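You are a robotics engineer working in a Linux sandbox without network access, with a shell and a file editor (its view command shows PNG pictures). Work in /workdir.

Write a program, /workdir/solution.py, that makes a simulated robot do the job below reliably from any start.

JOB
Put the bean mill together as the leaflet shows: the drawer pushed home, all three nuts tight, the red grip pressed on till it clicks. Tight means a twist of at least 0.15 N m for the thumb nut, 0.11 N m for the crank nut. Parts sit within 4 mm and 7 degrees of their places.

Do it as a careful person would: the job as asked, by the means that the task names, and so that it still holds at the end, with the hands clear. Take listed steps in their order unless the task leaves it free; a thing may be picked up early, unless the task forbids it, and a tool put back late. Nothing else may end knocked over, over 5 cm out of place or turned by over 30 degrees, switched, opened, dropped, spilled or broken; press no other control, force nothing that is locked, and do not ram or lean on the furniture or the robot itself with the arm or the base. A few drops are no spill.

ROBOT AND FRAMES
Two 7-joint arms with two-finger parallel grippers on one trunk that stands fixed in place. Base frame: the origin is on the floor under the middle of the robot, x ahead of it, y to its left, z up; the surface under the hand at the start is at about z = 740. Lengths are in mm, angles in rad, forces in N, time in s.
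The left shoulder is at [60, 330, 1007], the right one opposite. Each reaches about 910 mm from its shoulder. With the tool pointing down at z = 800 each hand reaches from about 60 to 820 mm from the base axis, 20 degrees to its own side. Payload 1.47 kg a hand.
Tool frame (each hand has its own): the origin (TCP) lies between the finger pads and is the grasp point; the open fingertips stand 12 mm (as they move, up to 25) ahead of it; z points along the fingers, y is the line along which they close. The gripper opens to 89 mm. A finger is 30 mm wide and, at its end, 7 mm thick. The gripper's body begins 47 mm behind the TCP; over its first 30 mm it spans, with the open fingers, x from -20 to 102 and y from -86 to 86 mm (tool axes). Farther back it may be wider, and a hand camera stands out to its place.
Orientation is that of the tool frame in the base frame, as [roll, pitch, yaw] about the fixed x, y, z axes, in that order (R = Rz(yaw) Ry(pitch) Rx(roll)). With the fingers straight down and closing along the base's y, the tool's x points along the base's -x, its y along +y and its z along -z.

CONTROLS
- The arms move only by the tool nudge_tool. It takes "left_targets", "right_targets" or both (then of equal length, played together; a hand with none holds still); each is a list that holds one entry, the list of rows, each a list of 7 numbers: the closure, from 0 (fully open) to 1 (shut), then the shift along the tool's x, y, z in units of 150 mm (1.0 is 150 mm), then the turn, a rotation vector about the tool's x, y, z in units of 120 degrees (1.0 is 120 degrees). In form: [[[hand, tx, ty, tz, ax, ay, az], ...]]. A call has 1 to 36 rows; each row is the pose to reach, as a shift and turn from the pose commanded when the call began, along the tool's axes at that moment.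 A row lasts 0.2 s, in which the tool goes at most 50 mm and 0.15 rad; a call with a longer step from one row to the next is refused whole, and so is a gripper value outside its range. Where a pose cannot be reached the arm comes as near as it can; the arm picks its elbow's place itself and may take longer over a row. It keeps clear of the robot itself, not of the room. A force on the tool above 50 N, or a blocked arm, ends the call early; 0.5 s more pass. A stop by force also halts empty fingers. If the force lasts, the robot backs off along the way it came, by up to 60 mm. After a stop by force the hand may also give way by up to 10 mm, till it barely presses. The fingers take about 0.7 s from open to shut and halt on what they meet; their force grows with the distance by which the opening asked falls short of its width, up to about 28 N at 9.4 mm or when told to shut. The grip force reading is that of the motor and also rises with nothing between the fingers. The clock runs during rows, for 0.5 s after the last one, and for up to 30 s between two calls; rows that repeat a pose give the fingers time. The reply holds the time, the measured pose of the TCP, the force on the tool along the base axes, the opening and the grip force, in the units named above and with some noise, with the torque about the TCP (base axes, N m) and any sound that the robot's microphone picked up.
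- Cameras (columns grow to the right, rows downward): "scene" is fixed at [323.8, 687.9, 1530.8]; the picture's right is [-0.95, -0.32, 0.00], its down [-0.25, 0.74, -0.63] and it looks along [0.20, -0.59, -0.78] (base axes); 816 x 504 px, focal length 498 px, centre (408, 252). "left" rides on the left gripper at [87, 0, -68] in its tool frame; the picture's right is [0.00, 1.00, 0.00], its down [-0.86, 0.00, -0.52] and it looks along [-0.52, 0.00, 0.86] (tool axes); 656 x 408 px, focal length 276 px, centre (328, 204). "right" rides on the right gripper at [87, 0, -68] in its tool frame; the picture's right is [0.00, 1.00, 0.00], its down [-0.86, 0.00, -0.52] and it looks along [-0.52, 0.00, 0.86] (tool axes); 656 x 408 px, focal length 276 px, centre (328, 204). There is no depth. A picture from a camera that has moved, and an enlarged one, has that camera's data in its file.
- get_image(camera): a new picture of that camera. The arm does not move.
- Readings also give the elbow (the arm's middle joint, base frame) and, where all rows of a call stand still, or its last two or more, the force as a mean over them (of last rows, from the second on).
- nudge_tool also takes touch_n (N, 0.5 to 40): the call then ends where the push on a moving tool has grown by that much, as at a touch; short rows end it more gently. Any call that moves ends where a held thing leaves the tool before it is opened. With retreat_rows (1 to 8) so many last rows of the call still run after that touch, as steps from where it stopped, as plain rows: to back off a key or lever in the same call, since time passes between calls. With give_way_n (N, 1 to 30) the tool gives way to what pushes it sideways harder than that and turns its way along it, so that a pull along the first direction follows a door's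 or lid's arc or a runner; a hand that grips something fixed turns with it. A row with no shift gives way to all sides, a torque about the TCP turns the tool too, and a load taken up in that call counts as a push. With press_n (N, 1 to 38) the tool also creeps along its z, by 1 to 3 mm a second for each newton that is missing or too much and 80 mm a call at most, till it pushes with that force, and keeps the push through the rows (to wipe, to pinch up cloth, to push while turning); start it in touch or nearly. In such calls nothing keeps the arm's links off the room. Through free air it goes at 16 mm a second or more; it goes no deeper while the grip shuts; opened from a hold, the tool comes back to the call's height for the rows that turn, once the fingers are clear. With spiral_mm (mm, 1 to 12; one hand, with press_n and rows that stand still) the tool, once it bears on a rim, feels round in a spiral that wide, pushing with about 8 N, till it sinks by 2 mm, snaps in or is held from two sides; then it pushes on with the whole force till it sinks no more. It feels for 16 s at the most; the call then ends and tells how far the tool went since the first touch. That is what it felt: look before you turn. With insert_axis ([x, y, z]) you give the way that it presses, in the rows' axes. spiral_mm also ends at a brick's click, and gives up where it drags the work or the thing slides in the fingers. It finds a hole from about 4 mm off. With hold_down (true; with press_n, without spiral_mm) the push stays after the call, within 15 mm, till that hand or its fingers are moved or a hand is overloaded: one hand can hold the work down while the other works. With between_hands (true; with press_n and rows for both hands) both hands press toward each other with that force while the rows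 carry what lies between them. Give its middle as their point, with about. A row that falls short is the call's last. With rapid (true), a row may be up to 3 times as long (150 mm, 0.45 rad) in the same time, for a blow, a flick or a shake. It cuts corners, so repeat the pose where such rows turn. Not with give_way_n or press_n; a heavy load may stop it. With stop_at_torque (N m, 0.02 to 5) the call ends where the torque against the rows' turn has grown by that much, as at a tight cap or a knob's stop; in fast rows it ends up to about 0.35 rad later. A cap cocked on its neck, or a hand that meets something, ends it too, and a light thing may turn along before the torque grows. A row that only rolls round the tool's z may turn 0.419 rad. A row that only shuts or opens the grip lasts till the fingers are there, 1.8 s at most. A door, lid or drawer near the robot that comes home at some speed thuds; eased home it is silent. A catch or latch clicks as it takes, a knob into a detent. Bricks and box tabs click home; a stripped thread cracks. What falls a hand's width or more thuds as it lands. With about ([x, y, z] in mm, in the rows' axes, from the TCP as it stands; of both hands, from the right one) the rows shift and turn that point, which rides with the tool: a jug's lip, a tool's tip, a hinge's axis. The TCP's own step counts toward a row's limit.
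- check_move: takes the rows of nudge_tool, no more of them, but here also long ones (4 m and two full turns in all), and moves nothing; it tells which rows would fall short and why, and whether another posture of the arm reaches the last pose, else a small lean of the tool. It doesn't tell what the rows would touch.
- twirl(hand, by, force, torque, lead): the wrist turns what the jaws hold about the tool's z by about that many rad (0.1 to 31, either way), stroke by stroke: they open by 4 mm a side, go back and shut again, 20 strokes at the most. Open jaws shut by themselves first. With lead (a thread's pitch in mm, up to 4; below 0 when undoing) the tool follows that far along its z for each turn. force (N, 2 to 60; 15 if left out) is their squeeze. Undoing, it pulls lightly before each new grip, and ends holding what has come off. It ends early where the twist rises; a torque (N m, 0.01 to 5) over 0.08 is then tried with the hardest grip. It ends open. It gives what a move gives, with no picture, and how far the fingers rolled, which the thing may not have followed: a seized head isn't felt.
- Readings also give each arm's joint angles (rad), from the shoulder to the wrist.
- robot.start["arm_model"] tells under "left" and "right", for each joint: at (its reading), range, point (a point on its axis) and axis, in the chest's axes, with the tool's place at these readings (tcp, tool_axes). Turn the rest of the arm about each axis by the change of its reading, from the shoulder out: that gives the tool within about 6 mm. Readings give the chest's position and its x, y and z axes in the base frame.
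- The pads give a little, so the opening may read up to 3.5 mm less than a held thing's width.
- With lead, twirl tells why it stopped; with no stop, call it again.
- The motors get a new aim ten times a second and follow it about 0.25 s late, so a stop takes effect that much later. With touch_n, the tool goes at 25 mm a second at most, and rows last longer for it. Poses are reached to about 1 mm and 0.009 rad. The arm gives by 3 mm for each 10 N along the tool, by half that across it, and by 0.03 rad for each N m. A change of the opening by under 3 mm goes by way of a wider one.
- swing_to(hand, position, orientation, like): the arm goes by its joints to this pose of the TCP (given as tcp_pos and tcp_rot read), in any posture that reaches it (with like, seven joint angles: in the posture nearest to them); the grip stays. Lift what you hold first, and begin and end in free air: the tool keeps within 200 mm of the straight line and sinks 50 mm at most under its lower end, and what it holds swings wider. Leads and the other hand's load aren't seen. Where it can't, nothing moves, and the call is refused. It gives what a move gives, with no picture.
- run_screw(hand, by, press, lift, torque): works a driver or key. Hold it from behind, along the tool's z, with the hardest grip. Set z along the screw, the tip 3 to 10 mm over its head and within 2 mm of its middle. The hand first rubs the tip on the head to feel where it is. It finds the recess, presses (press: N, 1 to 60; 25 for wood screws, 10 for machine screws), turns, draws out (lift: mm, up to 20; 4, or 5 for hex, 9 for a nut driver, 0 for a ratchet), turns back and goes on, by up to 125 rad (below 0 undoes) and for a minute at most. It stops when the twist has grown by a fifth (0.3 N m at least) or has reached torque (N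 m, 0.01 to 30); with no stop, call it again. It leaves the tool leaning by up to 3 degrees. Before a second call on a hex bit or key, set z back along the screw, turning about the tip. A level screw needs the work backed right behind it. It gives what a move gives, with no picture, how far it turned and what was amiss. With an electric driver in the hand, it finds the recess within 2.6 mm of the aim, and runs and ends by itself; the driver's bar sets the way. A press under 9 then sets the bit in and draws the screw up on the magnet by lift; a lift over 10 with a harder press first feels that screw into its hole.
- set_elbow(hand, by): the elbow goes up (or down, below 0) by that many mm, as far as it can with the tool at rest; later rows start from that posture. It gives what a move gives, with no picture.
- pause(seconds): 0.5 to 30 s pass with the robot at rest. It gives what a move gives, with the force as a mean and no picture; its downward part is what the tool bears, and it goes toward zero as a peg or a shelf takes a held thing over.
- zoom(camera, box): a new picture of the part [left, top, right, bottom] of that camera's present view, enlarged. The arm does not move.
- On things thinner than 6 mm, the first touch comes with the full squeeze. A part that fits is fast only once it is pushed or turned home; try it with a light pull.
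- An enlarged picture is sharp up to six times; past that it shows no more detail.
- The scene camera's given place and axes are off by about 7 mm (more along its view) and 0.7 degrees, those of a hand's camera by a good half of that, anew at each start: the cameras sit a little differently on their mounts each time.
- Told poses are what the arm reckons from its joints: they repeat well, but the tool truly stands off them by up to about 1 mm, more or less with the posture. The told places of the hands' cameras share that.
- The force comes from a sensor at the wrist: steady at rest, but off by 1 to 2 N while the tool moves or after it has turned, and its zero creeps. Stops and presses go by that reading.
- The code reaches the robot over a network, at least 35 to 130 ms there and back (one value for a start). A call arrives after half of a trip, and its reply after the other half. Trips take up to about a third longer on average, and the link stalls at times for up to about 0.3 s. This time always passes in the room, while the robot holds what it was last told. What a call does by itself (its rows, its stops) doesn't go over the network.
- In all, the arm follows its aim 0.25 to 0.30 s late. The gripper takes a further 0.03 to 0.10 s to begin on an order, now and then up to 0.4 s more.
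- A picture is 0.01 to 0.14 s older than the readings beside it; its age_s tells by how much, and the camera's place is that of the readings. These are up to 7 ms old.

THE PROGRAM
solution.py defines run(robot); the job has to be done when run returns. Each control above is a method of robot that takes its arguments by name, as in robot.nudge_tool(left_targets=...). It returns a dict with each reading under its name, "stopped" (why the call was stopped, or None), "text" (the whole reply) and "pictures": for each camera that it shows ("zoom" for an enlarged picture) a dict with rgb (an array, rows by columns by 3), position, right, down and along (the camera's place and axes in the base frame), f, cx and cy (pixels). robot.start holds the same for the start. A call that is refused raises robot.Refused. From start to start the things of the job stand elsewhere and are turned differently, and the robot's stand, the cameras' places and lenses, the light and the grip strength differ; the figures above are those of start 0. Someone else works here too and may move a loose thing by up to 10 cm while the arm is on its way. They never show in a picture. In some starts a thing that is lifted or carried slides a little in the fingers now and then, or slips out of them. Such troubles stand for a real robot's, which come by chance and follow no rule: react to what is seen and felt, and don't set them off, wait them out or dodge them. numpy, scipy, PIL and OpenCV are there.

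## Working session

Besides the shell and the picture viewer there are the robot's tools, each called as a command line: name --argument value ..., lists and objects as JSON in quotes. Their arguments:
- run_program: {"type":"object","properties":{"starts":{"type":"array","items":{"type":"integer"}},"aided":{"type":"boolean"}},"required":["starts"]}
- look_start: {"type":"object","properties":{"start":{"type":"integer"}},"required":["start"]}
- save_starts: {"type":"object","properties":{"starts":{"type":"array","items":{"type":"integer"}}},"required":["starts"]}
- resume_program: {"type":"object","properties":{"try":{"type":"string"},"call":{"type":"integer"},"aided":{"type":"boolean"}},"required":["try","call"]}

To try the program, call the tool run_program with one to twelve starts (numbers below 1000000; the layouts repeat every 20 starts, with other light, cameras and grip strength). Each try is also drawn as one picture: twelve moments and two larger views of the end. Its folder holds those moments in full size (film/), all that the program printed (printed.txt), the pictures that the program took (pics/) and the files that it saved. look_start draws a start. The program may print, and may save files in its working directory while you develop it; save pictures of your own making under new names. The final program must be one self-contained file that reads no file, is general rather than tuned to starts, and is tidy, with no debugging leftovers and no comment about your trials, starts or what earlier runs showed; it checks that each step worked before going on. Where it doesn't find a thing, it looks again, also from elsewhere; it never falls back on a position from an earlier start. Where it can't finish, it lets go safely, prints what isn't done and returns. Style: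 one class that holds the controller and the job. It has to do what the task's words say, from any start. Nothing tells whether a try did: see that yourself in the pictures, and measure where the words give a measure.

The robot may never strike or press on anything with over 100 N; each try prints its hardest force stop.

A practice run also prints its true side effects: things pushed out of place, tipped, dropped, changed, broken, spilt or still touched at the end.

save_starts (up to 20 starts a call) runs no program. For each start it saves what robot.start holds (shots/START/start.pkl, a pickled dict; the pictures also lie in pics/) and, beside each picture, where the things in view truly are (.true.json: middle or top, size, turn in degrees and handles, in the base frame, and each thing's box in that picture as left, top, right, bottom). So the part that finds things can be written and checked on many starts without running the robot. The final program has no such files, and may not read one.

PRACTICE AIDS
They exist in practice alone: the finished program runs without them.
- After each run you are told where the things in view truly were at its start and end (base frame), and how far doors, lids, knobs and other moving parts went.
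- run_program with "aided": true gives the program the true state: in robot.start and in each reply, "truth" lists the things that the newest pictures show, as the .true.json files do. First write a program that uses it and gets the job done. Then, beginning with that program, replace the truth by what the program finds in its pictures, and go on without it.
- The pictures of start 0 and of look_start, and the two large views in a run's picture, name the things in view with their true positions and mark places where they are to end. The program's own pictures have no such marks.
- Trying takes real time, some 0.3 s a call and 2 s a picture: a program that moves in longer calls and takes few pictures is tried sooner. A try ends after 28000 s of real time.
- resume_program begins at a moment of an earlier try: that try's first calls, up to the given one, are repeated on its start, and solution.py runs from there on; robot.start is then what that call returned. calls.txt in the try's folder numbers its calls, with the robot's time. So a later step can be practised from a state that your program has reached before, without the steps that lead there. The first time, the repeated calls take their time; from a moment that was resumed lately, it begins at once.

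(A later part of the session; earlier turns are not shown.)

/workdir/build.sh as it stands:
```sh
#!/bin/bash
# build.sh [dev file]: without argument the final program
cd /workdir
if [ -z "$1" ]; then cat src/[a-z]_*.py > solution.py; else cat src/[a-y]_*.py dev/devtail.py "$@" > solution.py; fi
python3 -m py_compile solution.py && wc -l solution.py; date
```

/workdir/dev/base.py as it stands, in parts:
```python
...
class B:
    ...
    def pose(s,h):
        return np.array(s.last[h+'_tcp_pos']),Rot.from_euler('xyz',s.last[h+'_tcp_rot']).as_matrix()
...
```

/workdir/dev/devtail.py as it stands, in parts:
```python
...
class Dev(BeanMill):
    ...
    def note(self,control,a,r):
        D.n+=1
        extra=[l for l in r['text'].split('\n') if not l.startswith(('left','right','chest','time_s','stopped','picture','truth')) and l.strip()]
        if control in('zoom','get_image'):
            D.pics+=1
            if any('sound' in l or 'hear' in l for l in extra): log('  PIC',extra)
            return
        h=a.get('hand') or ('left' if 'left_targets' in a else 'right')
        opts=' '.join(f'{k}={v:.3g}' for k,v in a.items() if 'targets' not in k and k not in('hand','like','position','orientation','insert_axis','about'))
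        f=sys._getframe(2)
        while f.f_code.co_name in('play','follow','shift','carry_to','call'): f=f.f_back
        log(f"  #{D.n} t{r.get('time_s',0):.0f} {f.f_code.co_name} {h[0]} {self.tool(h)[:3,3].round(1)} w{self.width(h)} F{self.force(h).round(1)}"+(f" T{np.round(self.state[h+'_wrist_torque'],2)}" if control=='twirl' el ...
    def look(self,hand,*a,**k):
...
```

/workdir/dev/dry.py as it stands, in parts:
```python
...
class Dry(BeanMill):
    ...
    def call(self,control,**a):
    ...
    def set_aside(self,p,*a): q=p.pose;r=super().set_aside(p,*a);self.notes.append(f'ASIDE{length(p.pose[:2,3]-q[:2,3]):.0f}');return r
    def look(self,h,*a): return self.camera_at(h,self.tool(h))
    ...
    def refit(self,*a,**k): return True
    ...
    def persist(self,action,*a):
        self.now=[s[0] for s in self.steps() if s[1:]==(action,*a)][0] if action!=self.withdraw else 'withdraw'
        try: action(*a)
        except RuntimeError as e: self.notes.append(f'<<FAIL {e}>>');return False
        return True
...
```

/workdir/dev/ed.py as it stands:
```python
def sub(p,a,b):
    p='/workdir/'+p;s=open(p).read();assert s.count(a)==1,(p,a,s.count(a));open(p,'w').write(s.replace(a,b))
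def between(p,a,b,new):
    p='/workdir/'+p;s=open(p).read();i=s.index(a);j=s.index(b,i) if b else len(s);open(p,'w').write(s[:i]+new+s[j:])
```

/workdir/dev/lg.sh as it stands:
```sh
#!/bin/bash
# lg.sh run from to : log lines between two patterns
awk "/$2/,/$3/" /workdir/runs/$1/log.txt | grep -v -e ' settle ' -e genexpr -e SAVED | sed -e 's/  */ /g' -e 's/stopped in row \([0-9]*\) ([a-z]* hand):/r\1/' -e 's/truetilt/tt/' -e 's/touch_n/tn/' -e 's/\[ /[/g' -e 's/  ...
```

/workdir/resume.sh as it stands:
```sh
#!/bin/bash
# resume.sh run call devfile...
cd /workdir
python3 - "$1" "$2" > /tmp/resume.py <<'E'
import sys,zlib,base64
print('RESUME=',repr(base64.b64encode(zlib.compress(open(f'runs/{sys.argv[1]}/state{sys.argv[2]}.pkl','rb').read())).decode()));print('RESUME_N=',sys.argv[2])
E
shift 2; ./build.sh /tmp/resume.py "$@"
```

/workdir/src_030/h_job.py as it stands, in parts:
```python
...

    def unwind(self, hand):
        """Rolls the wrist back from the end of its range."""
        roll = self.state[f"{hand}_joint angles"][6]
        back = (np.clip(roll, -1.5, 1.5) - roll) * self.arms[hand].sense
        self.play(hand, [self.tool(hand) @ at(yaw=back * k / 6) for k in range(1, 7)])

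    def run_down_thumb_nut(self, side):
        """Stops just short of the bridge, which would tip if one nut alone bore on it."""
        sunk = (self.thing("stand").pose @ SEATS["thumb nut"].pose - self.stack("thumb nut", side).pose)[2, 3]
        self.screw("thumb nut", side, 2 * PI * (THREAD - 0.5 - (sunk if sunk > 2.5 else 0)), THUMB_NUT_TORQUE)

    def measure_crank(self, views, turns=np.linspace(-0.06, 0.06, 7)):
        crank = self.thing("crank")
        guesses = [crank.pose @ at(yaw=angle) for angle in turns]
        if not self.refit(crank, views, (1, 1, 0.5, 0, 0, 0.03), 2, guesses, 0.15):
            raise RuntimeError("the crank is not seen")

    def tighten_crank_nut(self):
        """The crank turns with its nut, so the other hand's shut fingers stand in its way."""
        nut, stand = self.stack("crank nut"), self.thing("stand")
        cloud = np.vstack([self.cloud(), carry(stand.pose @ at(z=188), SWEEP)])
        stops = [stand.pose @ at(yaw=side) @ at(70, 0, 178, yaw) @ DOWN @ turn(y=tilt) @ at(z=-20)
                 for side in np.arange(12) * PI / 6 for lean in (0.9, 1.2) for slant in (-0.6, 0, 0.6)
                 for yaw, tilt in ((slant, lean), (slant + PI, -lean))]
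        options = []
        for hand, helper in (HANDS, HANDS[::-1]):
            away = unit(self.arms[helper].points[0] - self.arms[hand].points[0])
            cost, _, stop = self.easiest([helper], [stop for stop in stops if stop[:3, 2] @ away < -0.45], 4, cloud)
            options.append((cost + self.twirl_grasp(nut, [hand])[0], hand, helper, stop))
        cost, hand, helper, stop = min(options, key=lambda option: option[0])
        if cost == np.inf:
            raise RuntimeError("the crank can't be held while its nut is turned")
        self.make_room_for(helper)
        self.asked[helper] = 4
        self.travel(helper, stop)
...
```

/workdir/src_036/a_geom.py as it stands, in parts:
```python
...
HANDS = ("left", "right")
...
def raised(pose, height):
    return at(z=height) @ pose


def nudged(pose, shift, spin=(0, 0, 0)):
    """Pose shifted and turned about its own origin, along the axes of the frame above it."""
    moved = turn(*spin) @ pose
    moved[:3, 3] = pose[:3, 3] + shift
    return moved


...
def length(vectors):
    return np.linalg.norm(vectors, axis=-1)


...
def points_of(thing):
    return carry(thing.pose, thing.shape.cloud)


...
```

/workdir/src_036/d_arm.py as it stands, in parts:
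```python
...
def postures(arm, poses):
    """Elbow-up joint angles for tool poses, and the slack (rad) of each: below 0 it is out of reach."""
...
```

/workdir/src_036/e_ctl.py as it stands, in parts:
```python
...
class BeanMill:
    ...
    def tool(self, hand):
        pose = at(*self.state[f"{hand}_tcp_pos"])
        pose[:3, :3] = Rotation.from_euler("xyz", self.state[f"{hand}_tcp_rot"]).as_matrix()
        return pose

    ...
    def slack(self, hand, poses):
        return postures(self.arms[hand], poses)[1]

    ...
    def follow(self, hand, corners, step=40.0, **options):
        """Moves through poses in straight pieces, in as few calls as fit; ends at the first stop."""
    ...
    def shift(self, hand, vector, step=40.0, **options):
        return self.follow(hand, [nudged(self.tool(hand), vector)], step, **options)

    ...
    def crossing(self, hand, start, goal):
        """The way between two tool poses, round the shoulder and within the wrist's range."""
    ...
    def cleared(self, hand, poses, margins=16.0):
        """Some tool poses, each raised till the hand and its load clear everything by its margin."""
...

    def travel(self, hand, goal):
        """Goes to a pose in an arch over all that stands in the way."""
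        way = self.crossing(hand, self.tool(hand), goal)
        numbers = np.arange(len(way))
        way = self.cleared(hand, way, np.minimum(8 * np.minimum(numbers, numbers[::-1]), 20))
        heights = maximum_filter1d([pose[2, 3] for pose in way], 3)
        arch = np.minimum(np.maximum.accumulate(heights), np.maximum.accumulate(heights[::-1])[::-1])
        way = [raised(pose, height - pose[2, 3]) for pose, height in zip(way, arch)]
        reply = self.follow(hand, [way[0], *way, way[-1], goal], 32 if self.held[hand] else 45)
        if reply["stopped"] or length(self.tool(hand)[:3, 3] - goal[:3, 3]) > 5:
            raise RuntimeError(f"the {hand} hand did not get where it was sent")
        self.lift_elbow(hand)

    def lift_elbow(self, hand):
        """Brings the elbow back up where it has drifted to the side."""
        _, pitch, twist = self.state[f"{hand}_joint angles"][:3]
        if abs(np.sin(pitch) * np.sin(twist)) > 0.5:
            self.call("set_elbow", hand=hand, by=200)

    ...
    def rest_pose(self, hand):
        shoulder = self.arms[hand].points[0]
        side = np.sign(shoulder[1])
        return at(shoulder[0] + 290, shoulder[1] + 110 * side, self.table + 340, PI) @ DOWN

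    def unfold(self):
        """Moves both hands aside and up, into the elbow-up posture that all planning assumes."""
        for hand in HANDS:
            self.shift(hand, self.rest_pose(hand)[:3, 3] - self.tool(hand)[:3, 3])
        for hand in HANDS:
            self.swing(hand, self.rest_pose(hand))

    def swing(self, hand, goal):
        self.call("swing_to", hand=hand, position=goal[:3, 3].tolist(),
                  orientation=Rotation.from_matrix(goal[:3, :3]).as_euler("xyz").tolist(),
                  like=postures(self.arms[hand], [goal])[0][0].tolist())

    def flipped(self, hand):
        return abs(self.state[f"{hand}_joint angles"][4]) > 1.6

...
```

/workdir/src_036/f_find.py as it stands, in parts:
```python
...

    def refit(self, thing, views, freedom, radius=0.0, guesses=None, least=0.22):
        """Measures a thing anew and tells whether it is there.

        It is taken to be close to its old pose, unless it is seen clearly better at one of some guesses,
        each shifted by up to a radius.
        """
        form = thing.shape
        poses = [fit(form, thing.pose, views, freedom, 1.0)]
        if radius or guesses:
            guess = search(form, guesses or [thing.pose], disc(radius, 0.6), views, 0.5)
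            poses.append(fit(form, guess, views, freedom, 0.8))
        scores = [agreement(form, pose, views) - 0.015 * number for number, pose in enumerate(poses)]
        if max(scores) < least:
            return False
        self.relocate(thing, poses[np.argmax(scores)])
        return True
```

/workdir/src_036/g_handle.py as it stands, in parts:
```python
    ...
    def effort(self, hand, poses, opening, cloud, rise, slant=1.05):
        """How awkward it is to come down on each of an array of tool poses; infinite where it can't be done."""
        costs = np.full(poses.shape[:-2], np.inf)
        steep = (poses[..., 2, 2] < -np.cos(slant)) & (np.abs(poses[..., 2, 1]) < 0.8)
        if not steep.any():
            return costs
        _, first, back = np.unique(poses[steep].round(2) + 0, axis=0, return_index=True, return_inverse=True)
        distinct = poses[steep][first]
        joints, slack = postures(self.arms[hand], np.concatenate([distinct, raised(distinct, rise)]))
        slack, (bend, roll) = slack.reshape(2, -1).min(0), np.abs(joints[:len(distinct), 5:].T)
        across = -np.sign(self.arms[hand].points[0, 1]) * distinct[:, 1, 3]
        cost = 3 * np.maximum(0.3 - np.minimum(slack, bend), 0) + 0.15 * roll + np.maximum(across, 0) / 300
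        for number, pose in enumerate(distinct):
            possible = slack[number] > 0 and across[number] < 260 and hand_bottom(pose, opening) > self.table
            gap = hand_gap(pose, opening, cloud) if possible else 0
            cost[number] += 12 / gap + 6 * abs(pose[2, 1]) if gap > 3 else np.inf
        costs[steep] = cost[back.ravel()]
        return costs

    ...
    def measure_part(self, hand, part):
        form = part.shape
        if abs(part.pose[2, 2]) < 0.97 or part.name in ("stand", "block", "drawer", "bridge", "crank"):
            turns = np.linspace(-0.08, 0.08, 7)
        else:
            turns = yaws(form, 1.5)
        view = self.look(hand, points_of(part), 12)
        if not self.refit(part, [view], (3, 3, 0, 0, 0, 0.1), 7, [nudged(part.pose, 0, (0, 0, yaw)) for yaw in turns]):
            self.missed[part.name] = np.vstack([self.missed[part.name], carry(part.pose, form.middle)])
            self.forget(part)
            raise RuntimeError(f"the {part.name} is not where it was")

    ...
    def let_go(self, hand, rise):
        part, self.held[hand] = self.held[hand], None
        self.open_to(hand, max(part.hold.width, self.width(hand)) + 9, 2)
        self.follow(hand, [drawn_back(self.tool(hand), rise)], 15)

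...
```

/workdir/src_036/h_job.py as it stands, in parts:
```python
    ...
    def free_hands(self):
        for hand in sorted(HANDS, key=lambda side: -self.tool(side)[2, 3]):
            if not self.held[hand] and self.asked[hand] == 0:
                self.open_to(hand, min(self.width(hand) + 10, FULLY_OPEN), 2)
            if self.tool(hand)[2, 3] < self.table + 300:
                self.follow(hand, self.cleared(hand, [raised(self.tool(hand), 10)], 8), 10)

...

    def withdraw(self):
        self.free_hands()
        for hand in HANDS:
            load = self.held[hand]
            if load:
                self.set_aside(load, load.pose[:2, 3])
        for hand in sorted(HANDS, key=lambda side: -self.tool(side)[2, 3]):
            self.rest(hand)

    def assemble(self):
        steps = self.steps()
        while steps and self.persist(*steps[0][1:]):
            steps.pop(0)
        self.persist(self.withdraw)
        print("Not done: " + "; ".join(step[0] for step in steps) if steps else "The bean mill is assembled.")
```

```bash
cd /workdir; python3 - <<'E'
exec(open('/workdir/dev/ed.py').read())
sub('src/f_find.py','def refit(self, thing, views, freedom, radius=0.0, guesses=None, least=0.22):','def refit(self, thing, views, freedom, radius=0.0, guesses=None, least=0.22, margin=0.015):')
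sub('src/f_find.py','unless it is seen clearly better at one of some guesses,','unless it is seen better by a margin at one of some guesses,')
sub('src/f_find.py','- 0.015 * number for','- margin * number for')
sub('src/g_handle.py','''        view = self.look(hand, points_of(part), 12)
        if not self.refit(part, [view], (3, 3, 0, 0, 0, 0.1), 7, [nudged(part.pose, 0, (0, 0, yaw)) for yaw in turns]):
''','''        view, guesses = self.look(hand, points_of(part), 12), [nudged(part.pose, 0, (0, 0, yaw)) for yaw in turns]
        if not self.refit(part, [view], (3, 3, 0, 0, 0, 0.1), 7, guesses, margin=-0.005):
''')
# posture
sub('src/g_handle.py','''        slack, (bend, roll) = slack.reshape(2, -1).min(0), np.abs(joints[:len(distinct), 5:].T)
''','''        slack, (bend, roll) = slack.reshape(2, -1).min(0), joints[:len(distinct), 5:].T
''')
sub('src/g_handle.py','''        cost = 3 * np.maximum(0.3 - np.minimum(slack, bend), 0) + 0.15 * roll + np.maximum(across, 0) / 300
''','''        cost = 3 * np.clip(0.3 - np.minimum(slack, bend), 0, 0.5) + 0.15 * np.abs(roll) + np.maximum(across, 0) / 300
''')
between('src/e_ctl.py','    def travel(self, hand, goal):','    def lift_elbow','''    def arch_to(self, hand, goal):
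        """Heads for a pose in an arch over all that stands in the way; tells whether the joints let it get there."""
        way = self.crossing(hand, self.tool(hand), goal)
        numbers = np.arange(len(way))
        way = self.cleared(hand, way, np.minimum(8 * np.minimum(numbers, numbers[::-1]), 20))
        heights = maximum_filter1d([pose[2, 3] for pose in way], 3)
        arch = np.minimum(np.maximum.accumulate(heights), np.maximum.accumulate(heights[::-1])[::-1])
        way = [raised(pose, height - pose[2, 3]) for pose, height in zip(way, arch)]
        if self.follow(hand, [way[0], *way, way[-1], goal], 32 if self.held[hand] else 45)["stopped"]:
            raise RuntimeError(f"the {hand} hand was stopped on its way")
        return length(self.tool(hand)[:3, 3] - goal[:3, 3]) < 5

    def travel(self, hand, goal):
        """Goes to a pose. An arm that runs out of range on the way is unwound, and sets out once more."""
        if not self.arch_to(hand, goal):
            self.rest(hand)
            if not self.arch_to(hand, goal):
                raise RuntimeError(f"the {hand} hand did not get where it was sent")
        self.lift_elbow(hand)

''')
between('src/e_ctl.py','    def flipped(self, hand):',None,'''    def wound_up(self, hand, twist):
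        """Whether an upper arm is twisted by more than an angle, or the wrist is turned over."""
        joints = np.abs(self.state[f"{hand}_joint angles"])
        return joints[2] > twist or joints[4] > 1.6

    def rest(self, hand):
        """Takes a hand aside, and its arm into the elbow-up posture."""
        goal = self.rest_pose(hand)
        there = length(self.tool(hand)[:3, 3] - goal[:3, 3]) < 20 or self.arch_to(hand, goal)
        if not there:
            self.shift(hand, (0, 0, goal[2, 3] - self.tool(hand)[2, 3]))
            if self.tool(hand)[2, 3] < goal[2, 3] - 50:
                raise RuntimeError(f"the {hand} hand can't be raised")
        if not there or self.wound_up(hand, 1.0):
            self.swing(hand, goal)

    def make_room_for(self, hand):
        """Takes the other hand out of the way, and unwinds this one's arm."""
        self.rest(HANDS[hand == "left"])
        if self.wound_up(hand, 1.5) and not self.held[hand]:
            self.rest(hand)

''')
between('src/h_job.py','    def withdraw(self):','    def assemble','''    def put_loads_aside(self):
        self.free_hands()
        for load in filter(None, list(self.held.values())):
            self.set_aside(load, load.pose[:2, 3])

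    def withdraw(self):
        """Lowers what is still held onto whatever is below it, and takes the hands away."""
        for hand in HANDS:
            if self.held[hand]:
                self.shift(hand, (0, 0, self.table - self.tool(hand)[2, 3]), 3, touch_n=4)
                self.let_go(hand, 80)
        for hand in sorted(HANDS, key=lambda side: -self.tool(side)[2, 3]):
            self.rest(hand)

''')
sub('src/h_job.py','''        self.persist(self.withdraw)
''','''        self.persist(self.put_loads_aside)
        self.persist(self.withdraw)
''')
E
sed -i "s/co_name in('travel','unwind')/co_name in('travel','arch_to','swing')/" dev/devtail.py
grep -n flipped src/*.py dev/dry*.py; sed -n '/#601/,/#607/p' runs/036_start131/log.txt | grep travel | cut -c1-400; sed -n '/STEP 21/,$p' runs/036_start131/log.txt | cut -c1-200 | grep -v plan | head -20; cat dev/dry.py
```

```text
src/d_arm.py:38:        flipped = jacobians.swapaxes(1, 2)
src/d_arm.py:39:        step = np.linalg.solve(flipped @ jacobians + 200 * np.eye(7), flipped @ error[..., None])[..., 0]
  #601 t1834 travel r [419.2 -31.1 808.9] w25.0 F[0.  0.1 0. ] J[ 3.1 -1.4 -1.7  2.2  1.2 -1.7 -2.6] e1057   
  #603 t1843 travel r [437.2 -85.2 866.5] w25.0 F[-0.1 -0.3 -0.4] J[ 2.5 -1.5 -1.3  2.2  1.6 -1.3 -3.1] e1041   
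  #605 t1847 travel r [432.4 -69.7 865.3] w25.0 F[ 0.  -0.2  0.4] J[ 2.6 -1.1 -1.5  2.2  1.6 -1.2 -3.1] e1144   
  #607 t1859 travel r [433.2 -28.1 870.4] w25.0 F[0.1 0.3 0. ] J[ 3.1 -1.3 -1.6  2.1  1.4 -1.6 -2.2] e1093   
=== STEP 21 withdraw real 3589
  #608 t1860 free_hands r [433.2 -28.  880.4] w25.0 F[ 0.2 -0.1  0. ]   
  #609 t1868 travel r [453.2 -89.2 844.1] w25.0 F[ 0.  -0.5  0. ] J[ 2.6 -1.9 -1.2  2.   1.6 -1.5 -3.1] e945   
!! Trouble: the right hand did not get where it was sent. 
  #610 t1869 free_hands r [452.9 -89.  853.9] w25.0 F[ 0.1 -0.2 -0.1]   
  #611 t1872 travel r [438.7 -58.6 857. ] w25.0 F[ 0.2 -0.4  0.3] J[ 2.9 -1.5 -1.4  1.9  1.6 -1.7 -3.1] e1039   
!! Trouble: the right hand did not get where it was sent. 
  #612 t1873 free_hands r [438.1 -58.9 867.8] w25.0 F[ 0.1  0.  -0.3]   
  #613 t1882 travel r [436.5 -23.8 854.2] w25.0 F[ 0.1 -0.1 -0.2] J[ 3.1 -1.2 -1.6  2.   1.5 -1.5 -2.1] e1100   
!! Trouble: the right hand did not get where it was sent. 
  #614 t1883 free_hands r [436.5 -23.9 864.2] w25.0 F[ 0.3  0.1 -0.1]   
  #615 t1892 travel r [435.2 -79.  842.9] w25.0 F[ 0.5  0.3 -0.1] J[ 3.1 -1.2 -1.8  2.2  1.3 -1.7 -1.4] e1114   
!! Trouble: the right hand did not get where it was sent. 
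  #616 t1892 free_hands r [435.2 -78.9 852.7] w25.0 F[ 0.3  0.1 -0.2]   
  #617 t1895 travel r [434.8 -77.6 852.6] w25.0 F[ 0.3  0.3 -0.4] J[ 3.1 -1.1 -1.7  2.2  1.4 -1.7 -1.5] e1121   
!! Trouble: the right hand did not get where it was sent. 
  #618 t1896 free_hands r [435.  -78.1 862.8] w25.0 F[ 0.5 -0.2  0. ]   
  #619 t1898 travel r [434.6 -76.9 863.3] w25.0 F[ 0.4  0.3 -0.2] J[ 3.1 -1.1 -1.7  2.1  1.4 -1.7 -1.6] e1127   
!! Trouble: the right hand did not get where it was sent. 
!! Not done: press on the grip 
from lib import *
import traceback,lib
lib.in_fingers=lambda f,g,*a:(1,g)
rng=np.random.default_rng(int(sys.argv[2]) if len(sys.argv)>2 else 0)
class Dry(BeanMill):
    notes=None
    def call(self,control,**a):
        r=dict(stopped=None,text='click')
        if control=='swing_to': h=a['hand'];r[h+'_tcp_pos']=a['position'];r[h+'_tcp_rot']=a['orientation'];r[h+'_joint angles']=a['like']
        if control=='twirl':
            r['fingers rolled']=a['by'];r['stopped']='torque' if a['by']>=10 and 'tighten' in self.now else None
            g=cKDTree(self.cloud([t for t in self.things if t.fitted or t.name=='stand'])).query(SWEEP+self.tool(a['hand'])[:3,3]-(0,0,25))[0].min()
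            if g<25: self.notes.append(f'SWEEP{g:.0f}')
        if control=='nudge_tool':
            h='left' if 'left_targets' in a else 'right';rows=np.array(a[h+'_targets'][0]);T=self.tool(h)
            P=[T@at(*w[1:4]*150)@turn(*w[4:]*np.radians(120)) for w in rows]
            for p,q in zip([T]+P,P):
                d,s=difference(p,q);assert length(d)<=50 and (length(s)<=.15 or length(np.cross(s,p[:3,2]))<1e-3),(d,s)
            assert 1<=len(rows)<=36
            if self.held[h] and 'touch_n' in a:
                L=self.held[h];low=min(carry(P[-1]@L.grasp,L.shape.cloud)[:,2].min(),hand_bottom(P[-1],self.w))
                if low<740: P=[raised(P[-1],740-low)]
            r[h+'_tcp_pos']=P[-1][:3,3];r[h+'_tcp_rot']=Rotation.from_matrix(P[-1][:3,:3]).as_euler('xyz')
            w=FULLY_OPEN*(1-rows[-1,0]);r[h+'_gripper_width']=w if w>0 else self.w
            J,sl=postures(self.arms[h],P);r[h+'_joint angles']=J[-1];self.t+=.2*len(rows)+.6
            if self.now!='unfold the arms':
                if sl.min()<-.12: self.notes.append(f'\n [{self.now[-10:]} {h[0]} {sys._getframe(3).f_code.co_name}<{sys._getframe(4).f_code.co_name} slack{sl.min():.2f} n{(sl<-.12).sum()} k{sl.argmin()}/{len(P)} {P[sl.argmin()][:3,3].round()} z{P[sl.argmin()][:2,2].round(1)} {J[sl.argmin()].round(1)}]')
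                c=self.cloud([t for t in self.things if t.name==self.target]);g=min(hand_gap(p,r[h+'_gripper_width'],c) for p in P[::2]+P[-1:])
                if g<3 and 'touch_n' not in a and len(rows)>2 and sys._getframe(4).f_code.co_name!='let_go': self.notes.append(f'[{self.now[-10:]} gap{g:.0f}]')
        self.state.update(r);self.clicked=True
        for hand,load in self.held.items():
            if load: load.pose=self.tool(hand)@load.grasp
        return r
    def close_on(self,p,plan,c):
        h,g=plan.hand,plan.grasp;self.w=plan.hold.width
        self.target=p.name;self.notes.append(f'{p.name[:2]+p.name[-1]}:{h[0]}'+(f'{PI-lean_of(g):.2f}' if g[2,2]>-.99 else ''));super().close_on(p,plan,c)
    def set_aside(self,p,*a): q=p.pose;r=super().set_aside(p,*a);self.notes.append(f'ASIDE{length(p.pose[:2,3]-q[:2,3]):.0f}');return r
    def look(self,h,*a): return self.camera_at(h,self.tool(h))
    def look_around(self,place):
        for n in self.missing():
            p=self.last_seen[n];z=carry(p,SHAPES[n].cloud)[:,2].min()-740;self.notes.append(f'drop{z:.0f}lean{np.degrees(lean_of(p)):.0f}')
            if n in BARS and lean_of(p)<2.7: p=at(*p[:2,3],740,yaw_of(p))@resting(SHAPES[n],UPRIGHT if lean_of(p)<(1 if n=="crank" else .5) else SIDES[n]);z=0
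            self.add(n,raised(p,-z))
    def refit(self,*a,**k): return True
    def look_at_load(self,h): return False
    def calibrate(self,h,l): return True
    def recognise(self,v):
        self.ground=np.array([[-1.,0,330]])
        for n,p in self.layout:
            if len(sys.argv)>2 and n in SIDES and rng.random()<.3:
                A=(SIDES[n] if n=='spindle' or rng.random()<.6 else DOWN)
                if n=='spindle': p=self.free_places(SimpleNamespace(shape=SHAPES[n],pose=p),[A],(450,0),np.vstack([carry(q,SHAPES[k].cloud) for k,q in self.layout]))[0][0]
                p=at(*carry(p,SHAPES[n].middle)[:2],740,rng.uniform(0,7) if n!='spindle' else PI*rng.integers(2))@resting(SHAPES[n],A);self.notes.append(f'{n}={np.degrees(lean_of(p)):.0f}')
            if n in self.missing(): self.add(n,p)
        S=self.thing('stand').pose
        if 'leaflet' in self.missing(): self.add('leaflet',at(S[0,3]+270,S[1,3],740,-PI/2))
    def persist(self,action,*a):
        self.now=[s[0] for s in self.steps() if s[1:]==(action,*a)][0] if action!=self.withdraw else 'withdraw'
        try: action(*a)
        except RuntimeError as e: self.notes.append(f'<<FAIL {e}>>');return False
        return True
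    def report(self,t): pass
if __name__=='__main__':
  L=pickle.load(open('layouts.pkl','rb'))
  for s in eval(sys.argv[1]):
    r=SimpleNamespace(start=pickle.load(open(f'../shots/{s}/start.pkl','rb')));m=Dry(r);m.layout=L[s];m.notes=[];m.t=0;m.target='';t0=time.time()
    try: m.assemble()
    except Exception: m.notes.append(traceback.format_exc()[-200:])
    N=[n for k,n in enumerate(m.notes) if not k or n!=m.notes[k-1]]
    print(s,f'{m.t:.0f}s cpu{time.time()-t0:.0f}',' '.join(N),flush=True)
```

```bash
cd /workdir; python3 - <<'E'
exec(open('/workdir/dev/ed.py').read())
sub('src/e_ctl.py','''        if not self.arch_to(hand, goal):
            self.rest(hand)
''','''        if not self.arch_to(hand, goal):
            self.unwind(hand)
''')
between('src/e_ctl.py','    def unfold(self):',None,'''    def unwind(self, hand):
        """Lifts a hand and swings it aside, with the arm in the elbow-up posture that all planning assumes."""
        goal = self.rest_pose(hand)
        self.shift(hand, (0, 0, goal[2, 3] - self.tool(hand)[2, 3]))
        if self.tool(hand)[2, 3] < goal[2, 3] - 50:
            raise RuntimeError(f"the {hand} hand can't be lifted")
        self.call("swing_to", hand=hand, position=goal[:3, 3].tolist(),
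                  orientation=Rotation.from_matrix(goal[:3, :3]).as_euler("xyz").tolist(),
                  like=postures(self.arms[hand], [goal])[0][0].tolist())

    def unfold(self):
        for hand in HANDS:
            self.shift(hand, self.rest_pose(hand)[:3, 3] - self.tool(hand)[:3, 3])
        for hand in HANDS:
            self.unwind(hand)

    def wound_up(self, hand, twist):
        """Whether an upper arm is twisted by more than an angle, or the wrist is turned over."""
        joints = np.abs(self.state[f"{hand}_joint angles"])
        return joints[2] > twist or joints[4] > 1.6

    def rest(self, hand):
        if length(self.tool(hand)[:3, 3] - self.rest_pose(hand)[:3, 3]) > 20:
            self.travel(hand, self.rest_pose(hand))
        if self.wound_up(hand, 1.0):
            self.unwind(hand)

    def make_room_for(self, hand):
        """Takes the other hand out of the way, and this one's arm out of a bad posture."""
        self.rest(HANDS[hand == "left"])
        if self.wound_up(hand, 1.5) and not self.held[hand]:
            self.rest(hand)

''')
sub('dev/dry.py',"if action!=self.withdraw else 'withdraw'","if action not in(self.withdraw,self.put_loads_aside) else 'withdraw'")
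E
sed -i "s/co_name in('travel','arch_to','swing')/co_name in('travel','arch_to','unwind')/" dev/devtail.py
grep -n 'self.swing' src/*.py; cd dev; (OMP_NUM_THREADS=1 python3 dry.py 'range(10)' > /tmp/d1 &  OMP_NUM_THREADS=1 python3 dry.py 'range(10,20)' > /tmp/d2; wait); cat /tmp/d1 /tmp/d2 | cut -c1-260; cat dry2.py | head -40
```

```text
The bean mill is assembled.
0 616s cpu23 tht:l ASIDE85 drr:l buh:r rir:l spe:r cor:l aur:l hor:l0.55 bre:l tht:l crk:l crt:l grp:l
The bean mill is assembled.
1 517s cpu21 crt:l ASIDE45 drr:l buh:l rir:l spe:r cor:l aur:l hor:l0.55 bre:l0.55 tht:l crk:r crt:l grp:r
The bean mill is assembled.
2 537s cpu22 bre:r ASIDE72 drr:l buh:r rir:l spe:r cor:l aur:l0.25 hor:l0.55 bre:l tht:l crk:r crt:l grp:l
The bean mill is assembled.
3 512s cpu19 bre:l ASIDE108 drr:l buh:l rir:l spe:r cor:l aur:l hor:l0.55 bre:l tht:l crk:r crt:r0.25 grp:r
The bean mill is assembled.
4 605s cpu24 drr:l buh:l rir:l spe:l cor:l aur:l hor:l0.55 bre:l tht:r crk:r crt:l grp:r
The bean mill is assembled.
5 664s cpu28 aur:r ASIDE179 drr:l buh:l rir:l spe:r cor:l aur:r hor:l0.55 bre:r tht:r crk:r crt:r0.25 grp:r
The bean mill is assembled.
6 670s cpu28 rir:l ASIDE45 buh:l ASIDE28 std:l drr:l buh:l rir:l spe:r cor:l aur:l hor:l0.55 bre:r tht:r crk:r crt:r grp:r
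The bean mill is assembled.
7 625s cpu25 drr:l0.25 buh:l rir:l spe:r cor:l aur:r hor:l0.55 bre:l tht:r tht:l crk:l crt:l grp:l
The bean mill is assembled.
8 701s cpu33 grp:l ASIDE80 std:r drr:l ASIDE233 drr:l buh:r rir:l spe:r cor:l aur:l hor:l0.55 bre:r tht:r crk:r0.25 ASIDE278 crk:l crt:l grp:l
The bean mill is assembled.
9 653s cpu29 drr:r buh:r rir:l spe:l cor:l0.40 aur:l hor:l0.55 bre:r0.25 ASIDE194 bre:l tht:l tht:r crk:r crt:r0.25 grp:l
The bean mill is assembled.
10 604s cpu22 drr:l buh:l rir:l spe:r cor:l aur:l hor:l0.55 bre:l tht:r tht:l crk:r crt:r grp:l
The bean mill is assembled.
11 543s cpu20 bre:l ASIDE100 drr:l buh:r rir:l spe:r cor:l aur:l hor:l0.55 bre:l tht:l tht:r crk:r crt:r grp:r
The bean mill is assembled.
12 607s cpu24 drr:l buh:r rir:r spe:r cor:l aur:l hor:l0.55 bre:r tht:r crk:r crt:r grp:l
The bean mill is assembled.
13 649s cpu27 crt:r ASIDE82 drr:l buh:r rir:l spe:r cor:r aur:l hor:l0.55 bre:r tht:r crk:r crt:r grp:r0.25
The bean mill is assembled.
14 576s cpu22 bre:l ASIDE204 drr:r buh:r rir:l spe:r cor:l aur:l hor:l0.55 bre:l tht:r0.40 tht:r crk:r crt:l grp:l
The bean mill is assembled.
15 620s cpu24 bre:l ASIDE141 drr:l buh:l rir:l spe:l cor:l aur:l hor:l0.55 bre:l tht:l0.25 tht:l crk:r crt:l grp:l
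The bean mill is assembled.
16 617s cpu23 rir:l ASIDE63 drr:l buh:r ASIDE187 buh:l rir:l spe:l cor:l aur:l hor:l0.55 bre:l tht:l0.25 tht:l crk:l crt:l grp:l0.25
The bean mill is assembled.
17 525s cpu18 drr:l buh:r rir:l spe:r cor:l aur:l hor:l0.55 bre:l tht:r crk:r crt:r grp:r
The bean mill is assembled.
18 657s cpu32 cor:l ASIDE60 drr:l ASIDE0 blk:r0.25 buh:r0.25 ASIDE250 buh:l rir:l spe:l0.25 cor:l aur:l0.25 hor:l0.55 bre:l tht:r0.40 tht:l crk:l crt:l grp:r0.25
The bean mill is assembled.
19 502s cpu19 drr:l buh:l rir:l spe:l cor:l aur:l hor:l0.55 bre:l tht:r0.25 tht:r crk:r crt:l grp:r
import sys;seed=int(sys.argv[1]);names=sys.argv[2].split(',');N=int(sys.argv[3]);sys.argv=sys.argv[:1]
from dry import *
rng=np.random.default_rng(seed);L=pickle.load(open('layouts.pkl','rb'));order=list(SEATS)
for name in names:
  for k in range(N):
    s=rng.integers(20);r=SimpleNamespace(start=pickle.load(open(f'../shots/{s}/start.pkl','rb')));m=Dry(r);m.layout=L[s];m.notes=[];m.t=0;m.target='';t0=time.time();m.now='unfold the arms'
    m.unfold();m.now='x';m.take_stock();S=m.thing('stand').pose
    for n in order[:order.index(name)]:
        for side,t in enumerate([t for t in m.things if t.name==n]): t.pose=S@at(yaw=PI*side)@SEATS[n].pose;t.fitted=True
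    p=m.thing(name);A=SIDES[name] if name=='spindle' or rng.random()<.6 else DOWN;others=cKDTree(m.cloud([p])[:,:2])
    while 1:
        xy=p.pose[:2,3]+rng.random()*(S-p.pose)[:2,3]+rng.normal(size=2)*40;q=at(*xy,740,rng.uniform(0,7))@resting(p.shape,A)
        if m.room_for(p,q,others)>3: break
    p.pose=q;room=m.room_for(p,q,others);m.notes=[]
    try: m.put_in_drawer() if name=='drawer' else m.stack(name)
    except Exception as e: m.notes.append(f'<<FAIL {e}>>')
    print(s,name,f'{np.degrees(lean_of(q)):.0f}',xy.round(),q[:2,2].round(1),f'room{room:.0f} cpu{time.time()-t0:.0f}',' '.join(m.notes).replace('\n','')[:330],flush=True)
```

```bash
cd /workdir; cat > dev/x52.py <<'E'
def main(m):
    m.k=20;m.persist(m.recover);m.k=20;m.assemble()
E
./resume.sh 036_start131 607 dev/x52.py; sed -n '605,609p' runs/036_start131/calls.txt
```

```text
2127 solution.py
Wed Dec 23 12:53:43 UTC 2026
605 1846.9 s nudge_tool
606 1848.8 s nudge_tool
607 1858.6 s nudge_tool
608 1859.6 s nudge_tool
609 1867.8 s nudge_tool
```

resume_program --try "036_start131" --call 607

```text
start 131: the program ran to its end; ended at 1953 s after 51 calls; force stops 0; side effects: mill grip on the floor; picture: runs/037_start131/film.png
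truly, at the start (base frame, mm): mill stand middle [567.0, 46.0, 823.0], turned -89.0 degrees; meal drawer middle [419.0, 354.0, 756.0], turned -55.0 degrees; bearing bush middle [556.0, -85.0, 750.0], turned -47.0 degrees; mill spindle middle [651.0, -151.0, 817.0], turned -101.0 degrees; cone burr middle [535.0, 379.0, 754.0], turned 66.0 degrees; ring burr middle [514.0, 238.0, 753.0], turned 41.0 degrees; feed auger middle [676.0, 170.0, 756.0], turned 124.0 degrees; bean hopper middle [702.0, 370.0, 769.0], turned 89.0 degrees; bearing bridge middle [427.0, 94.0, 755.0], turned -101.0 degrees; mill crank middle [541.0, -277.0, 752.0], turned -74.0 degrees; thumb nut middle [446.0, -293.0, 747.0], turned 49.0 degrees; thumb nut middle [375.0, -48.0, 747.0], turned 86.0 degrees; crank nut middle [436.0, -69.0, 748.0], turned -75.0 degrees; crank grip middle [469.0, -145.0, 757.0], turned 89.0 degrees; spindle block middle [646.0, -175.0, 752.0], turned -101.0 degrees; chilli dish middle [403.0, 490.0, 750.0], turned 90.0 degrees
truly, at the end (base frame, mm): mill stand middle [566.0, 46.0, 823.0], turned -89.0 degrees; meal drawer middle [560.0, 46.0, 771.0], turned -89.0 degrees; bearing bush middle [577.0, 46.0, 800.0], turned -115.0 degrees; mill spindle middle [577.0, 46.0, 865.0], turned -89.0 degrees; cone burr middle [577.0, 46.0, 825.0], turned 5.0 degrees; ring burr middle [576.0, 46.0, 815.0], turned 91.0 degrees; feed auger middle [577.0, 46.0, 855.0], turned 5.0 degrees; bean hopper middle [577.0, 45.0, 851.0], turned 87.0 degrees; bearing bridge middle [577.0, 45.0, 895.0], turned -89.0 degrees; mill crank middle [578.0, 8.0, 924.0], turned -89.0 degrees; thumb nut middle [575.0, 114.0, 898.0], turned 160.0 degrees; thumb nut middle [577.0, -22.0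, 897.0], turned 21.0 degrees; crank nut middle [577.0, 45.0, 932.0], turned -101.0 degrees; crank grip middle [247.0, -464.0, 12.0], turned 117.0 degrees; chilli dish middle [403.0, 490.0, 750.0], turned 90.0 degrees; sauce pot lid middle [403.0, 564.0, 745.0], turned 90.0 degrees
t1870 k20 Trouble: swing_to was refused: it found no way there; nothing moved.
t1874 k20 Trouble: swing_to was refused: it found no way there; nothing moved.
t1878 k20 Trouble: swing_to was refused: it found no way there; nothing moved.
t1881 k20 Trouble: swing_to was refused: it found no way there; nothing moved.
t1885 k20 Trouble: swing_to was refused: it found no way there; nothing moved.
t1888 k20 Trouble: swing_to was refused: it found no way there; nothing moved.
t1895 k20 Trouble: swing_to was refused: it found no way there; nothing moved.
t1896 k20 Trouble: swing_to was refused: it found no way there; nothing moved.
t1897 k20 Trouble: swing_to was refused: it found no way there; nothing moved.
t1898 k20 Trouble: swing_to was refused: it found no way there; nothing moved.
t1899 k20 Trouble: swing_to was refused: it found no way there; nothing moved.
t1900 k20 Trouble: swing_to was refused: it found no way there; nothing moved.
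t1908 k21 Trouble: the right hand can't be lifted.
t1919 k21 Trouble: the grip slipped out of the fingers.
t1953 k23 Not done: press on the grip
```

```bash
cd /workdir; dev/lg.sh 037_start131 'STEP' 'Not done' 260 | grep -v ' plan '; python3 -c "
import pickle;s=pickle.load(open('shots/11/start.pkl','rb'));print(s['arm_model']['right'])"
```

```text
=== STEP 20 recover real 1728
 #608 t1860 free_hands r [433. -28. 879.9] w25.0 F[0.2 -0.1 0.] 
 #609 t1868 arch_to r [395. -0. 825.4] w25.0 F[0. -0.3 0.] J[2.8 -2. -1.1 2. 1.6 -1.5 -3.1] e900 
 #610 t1870 unwind r [395.1 0.5 1078.9] w25.0 F[-0.5 -0.4 0.1] J[2.9 -1.3 -1. 1.5 2.1 -1.5 -3.] e1104 
 REFUSED swing_to was refused: it found no way there; nothing moved
 #611 t1870 unwind r [395.1 0.5 1078.9] w25.0 F[-0.5 -0.4 0.1] J[2.9 -1.3 -1. 1.5 2.1 -1.5 -3.] e1104 
!! Trouble: swing_to was refused: it found no way there; nothing moved. 
 #612 t1874 arch_to r [396.8 -1.2 1055.] w25.0 F[0.1 -0.1 0.] J[3. -1.3 -1. 1.5 2. -1.7 -3.1] e1110 
 #613 t1874 unwind r [395.5 -0.7 1064.1] w25.0 F[-0.1 -0.4 -0.1] J[3. -1.3 -1. 1.5 2. -1.7 -3.1] e1116 
 REFUSED swing_to was refused: it found no way there; nothing moved
 #614 t1874 unwind r [395.5 -0.7 1064.1] w25.0 F[-0.1 -0.4 -0.1] J[3. -1.3 -1. 1.5 2. -1.7 -3.1] e1116 
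!! Trouble: swing_to was refused: it found no way there; nothing moved. 
 #615 t1877 arch_to r [394.7 -1.5 1063.2] w25.0 F[0.1 -0.4 0.1] J[3. -1.3 -1. 1.5 2. -1.7 -3.1] e1117 
 #616 t1878 unwind r [393.4 -0.9 1071.3] w25.0 F[-0.1 -0.2 -0.2] J[3. -1.2 -1. 1.5 2. -1.7 -3.1] e1126 
 REFUSED swing_to was refused: it found no way there; nothing moved
 #617 t1878 unwind r [393.4 -0.9 1071.3] w25.0 F[-0.1 -0.2 -0.2] J[3. -1.2 -1. 1.5 2. -1.7 -3.1] e1126 
!! Trouble: swing_to was refused: it found no way there; nothing moved. 
 #618 t1880 arch_to r [392.3 -1.5 1070.1] w25.0 F[0.1 -0.1 0.1] J[3. -1.2 -1. 1.5 2. -1.7 -3.1] e1126 
 #619 t1881 unwind r [390.4 -1.2 1079.7] w25.0 F[-0.1 -0.4 -0.3] J[3. -1.2 -1. 1.5 2. -1.7 -3.1] e1132 
 REFUSED swing_to was refused: it found no way there; nothing moved
 #620 t1881 unwind r [390.4 -1.2 1079.7] w25.0 F[-0.1 -0.4 -0.3] J[3. -1.2 -1. 1.5 2. -1.7 -3.1] e1132 
!! Trouble: swing_to was refused: it found no way there; nothing moved. 
 #621 t1884 arch_to r [390.4 -1.2 1079.6] w25.0 F[-0.1 -0.6 0.] J[3. -1.2 -1. 1.5 2. -1.7 -3.1] e1132 
 #622 t1885 unwind r [390.1 -2. 1080.3] w25.0 F[0. -0.5 -0.2] J[3. -1.2 -1. 1.5 2. -1.7 -3.1] e1136 
 REFUSED swing_to was refused: it found no way there; nothing moved
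 #623 t1885 unwind r [390.1 -2. 1080.3] w25.0 F[0. -0.5 -0.2] J[3. -1.2 -1. 1.5 2. -1.7 -3.1] e1136 
!! Trouble: swing_to was refused: it found no way there; nothing moved. 
 #624 t1887 arch_to r [389.7 -1.5 1079.5] w25.0 F[0.2 -0.7 0.] J[3. -1.2 -1. 1.5 2. -1.6 -3.1] e1137 
 #625 t1888 unwind r [390.2 -1.7 1080.2] w25.0 F[0. -0.3 0.1] J[3. -1.2 -1. 1.5 2. -1.7 -3.1] e1137 
 REFUSED swing_to was refused: it found no way there; nothing moved
 #626 t1888 unwind r [390.2 -1.7 1080.2] w25.0 F[0. -0.3 0.1] J[3. -1.2 -1. 1.5 2. -1.7 -3.1] e1137 
!! Trouble: swing_to was refused: it found no way there; nothing moved. 
=== STEP 20 put_on_grip real 1800
 #627 t1893 arch_to r [350.1 -440.3 1081.4] w25.0 F[0.3 0. -0.2] J[1.5 -0.7 -1.1 1.8 2.5 -1.7 -2.7] e1240 
 #628 t1894 lift_elbow r [350.4 -440. 1082.] w25.0 F[0.2 0. 0.] by=200 
 #629 t1895 unwind r [350.2 -439.7 1079.6] w25.0 F[0.3 0. 0.4] J[1.3 -0.4 -1.2 1.8 2.8 -1.5 -3.] e1283 
 REFUSED swing_to was refused: it found no way there; nothing moved
 #630 t1895 unwind r [350.2 -439.7 1079.6] w25.0 F[0.3 0. 0.4] J[1.3 -0.4 -1.2 1.8 2.8 -1.5 -3.] e1283 
!! Trouble: swing_to was refused: it found no way there; nothing moved. 
 #631 t1896 unwind r [350.4 -439.8 1079.7] w25.0 F[0.2 0.3 0.2] J[1.3 -0.4 -1.2 1.8 2.7 -1.5 -3.] e1281 
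 REFUSED swing_to was refused: it found no way there; nothing moved
 #632 t1896 unwind r [350.4 -439.8 1079.7] w25.0 F[0.2 0.3 0.2] J[1.3 -0.4 -1.2 1.8 2.7 -1.5 -3.] e1281 
!! Trouble: swing_to was refused: it found no way there; nothing moved. 
 #633 t1897 unwind r [350.3 -439.9 1080.9] w25.0 F[0.4 0. -0.3] J[1.3 -0.5 -1.2 1.8 2.7 -1.5 -3.] e1278 
 REFUSED swing_to was refused: it found no way there; nothing moved
 #634 t1897 unwind r [350.3 -439.9 1080.9] w25.0 F[0.4 0. -0.3] J[1.3 -0.5 -1.2 1.8 2.7 -1.5 -3.] e1278 
!! Trouble: swing_to was refused: it found no way there; nothing moved. 
 #635 t1898 unwind r [350.5 -439.7 1079.5] w25.0 F[0.3 -0.2 0.1] J[1.3 -0.5 -1.2 1.8 2.7 -1.5 -2.9] e1275 
 REFUSED swing_to was refused: it found no way there; nothing moved
 #636 t1898 unwind r [350.5 -439.7 1079.5] w25.0 F[0.3 -0.2 0.1] J[1.3 -0.5 -1.2 1.8 2.7 -1.5 -2.9] e1275 
!! Trouble: swing_to was refused: it found no way there; nothing moved. 
 #637 t1899 unwind r [350.6 -439.5 1079.6] w25.0 F[0.6 0.2 0.2] J[1.4 -0.5 -1.2 1.8 2.7 -1.5 -2.9] e1272 
 REFUSED swing_to was refused: it found no way there; nothing moved
 #638 t1899 unwind r [350.6 -439.5 1079.6] w25.0 F[0.6 0.2 0.2] J[1.4 -0.5 -1.2 1.8 2.7 -1.5 -2.9] e1272 
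!! Trouble: swing_to was refused: it found no way there; nothing moved. 
 #639 t1900 unwind r [350.5 -440. 1080.7] w25.0 F[0.4 -0.2 0.1] J[1.4 -0.5 -1.2 1.8 2.6 -1.5 -2.9] e1269 
 REFUSED swing_to was refused: it found no way there; nothing moved
 #640 t1900 unwind r [350.5 -440. 1080.7] w25.0 F[0.4 -0.2 0.1] J[1.4 -0.5 -1.2 1.8 2.6 -1.5 -2.9] e1269 
!! Trouble: swing_to was refused: it found no way there; nothing moved. 
=== STEP 21 put_loads_aside real 1829
 #641 t1907 arch_to r [418.7 -358.1 951.7] w25.0 F[0. 0. -0.1] J[1.9 -1.5 -1.1 2. 2.1 -1.7 -3.1] e1052 
 #642 t1908 unwind r [418.1 -357.1 973.5] w25.0 F[0.4 -0.3 0.] J[1.9 -1.4 -1.1 2. 2.1 -1.7 -3.1] e1071 
!! Trouble: the right hand can't be lifted. 
 #643 t1909 free_hands r [417.2 -356. 982.9] w25.0 F[0. -0.2 -0.2] 
 #644 t1918 arch_to r [436.5 -187.7 902.1] w25.0 F[0.2 -0.4 0.1] J[2.4 -1.8 -1. 2. 1.8 -1.7 -3.1] e956 
 forget grip
 #645 t1919 unwind r [434.8 -186.4 1044.8] w0.0 F[0. -0.4 -0.2] J[2.4 -1.4 -0.9 1.7 2.2 -1.7 -3.1] e1077 heard: thud
!! Trouble: the grip slipped out of the fingers. 
 #646 t1921 open_to r [434.8 -186.5 1044.6] w9.9 F[0. -0.4 0.2] heard: thud, thud
 #647 t1925 arch_to r [350.2 -439.8 1080.2] w9.9 F[0.3 -0.2 0.2] J[1.5 -0.7 -1.1 1.9 2.5 -1.7 -2.7] e1239 
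 #648 t1926 lift_elbow r [349.8 -440.2 1080.6] w9.9 F[0.4 0.2 0.1] by=200 
 #649 t1927 unwind r [349.8 -440. 1079.2] w9.9 F[0.2 -0.1 0.4] J[1.3 -0.4 -1.2 1.8 2.8 -1.5 -3.] e1283 
 #650 t1933 unwind r [350.1 -440. 1080.] w9.9 F[0.3 0.2 0.] J[-0.7 -0.6 0.3 2.2 0.1 1.5 -0.5] e1278 
 #651 t1936 arch_to r [413.2 -296.1 1085.2] w89.0 F[0.3 0.3 0.1] J[-0.6 -0.8 0.5 2.4 0.4 1.2 -0.3] e1244 
 #653 t1939 arch_to r [413. -186. 1085.2] w89.0 F[-0.1 0. -0.1] J[-0.5 -0.8 0.7 2.3 0.5 1.2 -0.] e1236 
 #655 t1941 arch_to r [412.7 -76.6 1084.7] w89.0 F[0.3 -0.2 0.] J[-0.6 -0.8 0.9 2.1 0.5 1.2 0.2] e1238 
 #656 t1943 lift_elbow r [412.6 -77.1 1084.6] w89.0 F[0. 0.1 0.] by=200 
=== STEP 22 withdraw real 1904
 #658 t1953 arch_to r [348.9 -439.5 1080.9] w89.0 F[0.4 -0.2 0.] J[-0.1 -0.6 -0.2 2.2 -0.1 1.5 -0.2] e1278 
!! Not done: press on the grip 
{'at': [1.43501, -0.50318, -0.83392, 2.0567, -0.36896, 1.44705, -2.42758], 'range': [[-3.05433, 3.05433], [-2.02458, 2.05949], [-3.05433, 3.05433], [-0.05236, 3.15905], [-3.05433, 3.05433], [-1.65806, 3.10669], [-3.05433, 3.05433]], 'point': [[60.0, -330.0, 0.0], [60.0, -330.0, 0.0], [40.9, -470.0, 256.7], [83.6, -444.6, 273.7], [365.4, -237.2, 303.5], [365.4, -237.2, 303.5], [422.9, -187.4, 206.6]], 'axis': [[0.0, 0.0, 1.0], [-0.9908, 0.1354, 0.0], [-0.0653, -0.4778, 0.876], [-0.5779, 0.7338, 0.3572], [0.7498, 0.6502, -0.1225], [-0.6552, 0.7554, -0.0009], [0.0013, -0.0001, -1.0]], 'slides': [False, False, False, False, False, False, False], 'tcp': [423.1, -187.5, 56.8], 'tool_axes': [[-1.0, -0.0004, -0.0013], [-0.0004, 1.0, -0.0001], [0.0013, -0.0001, -1.0]]}
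```

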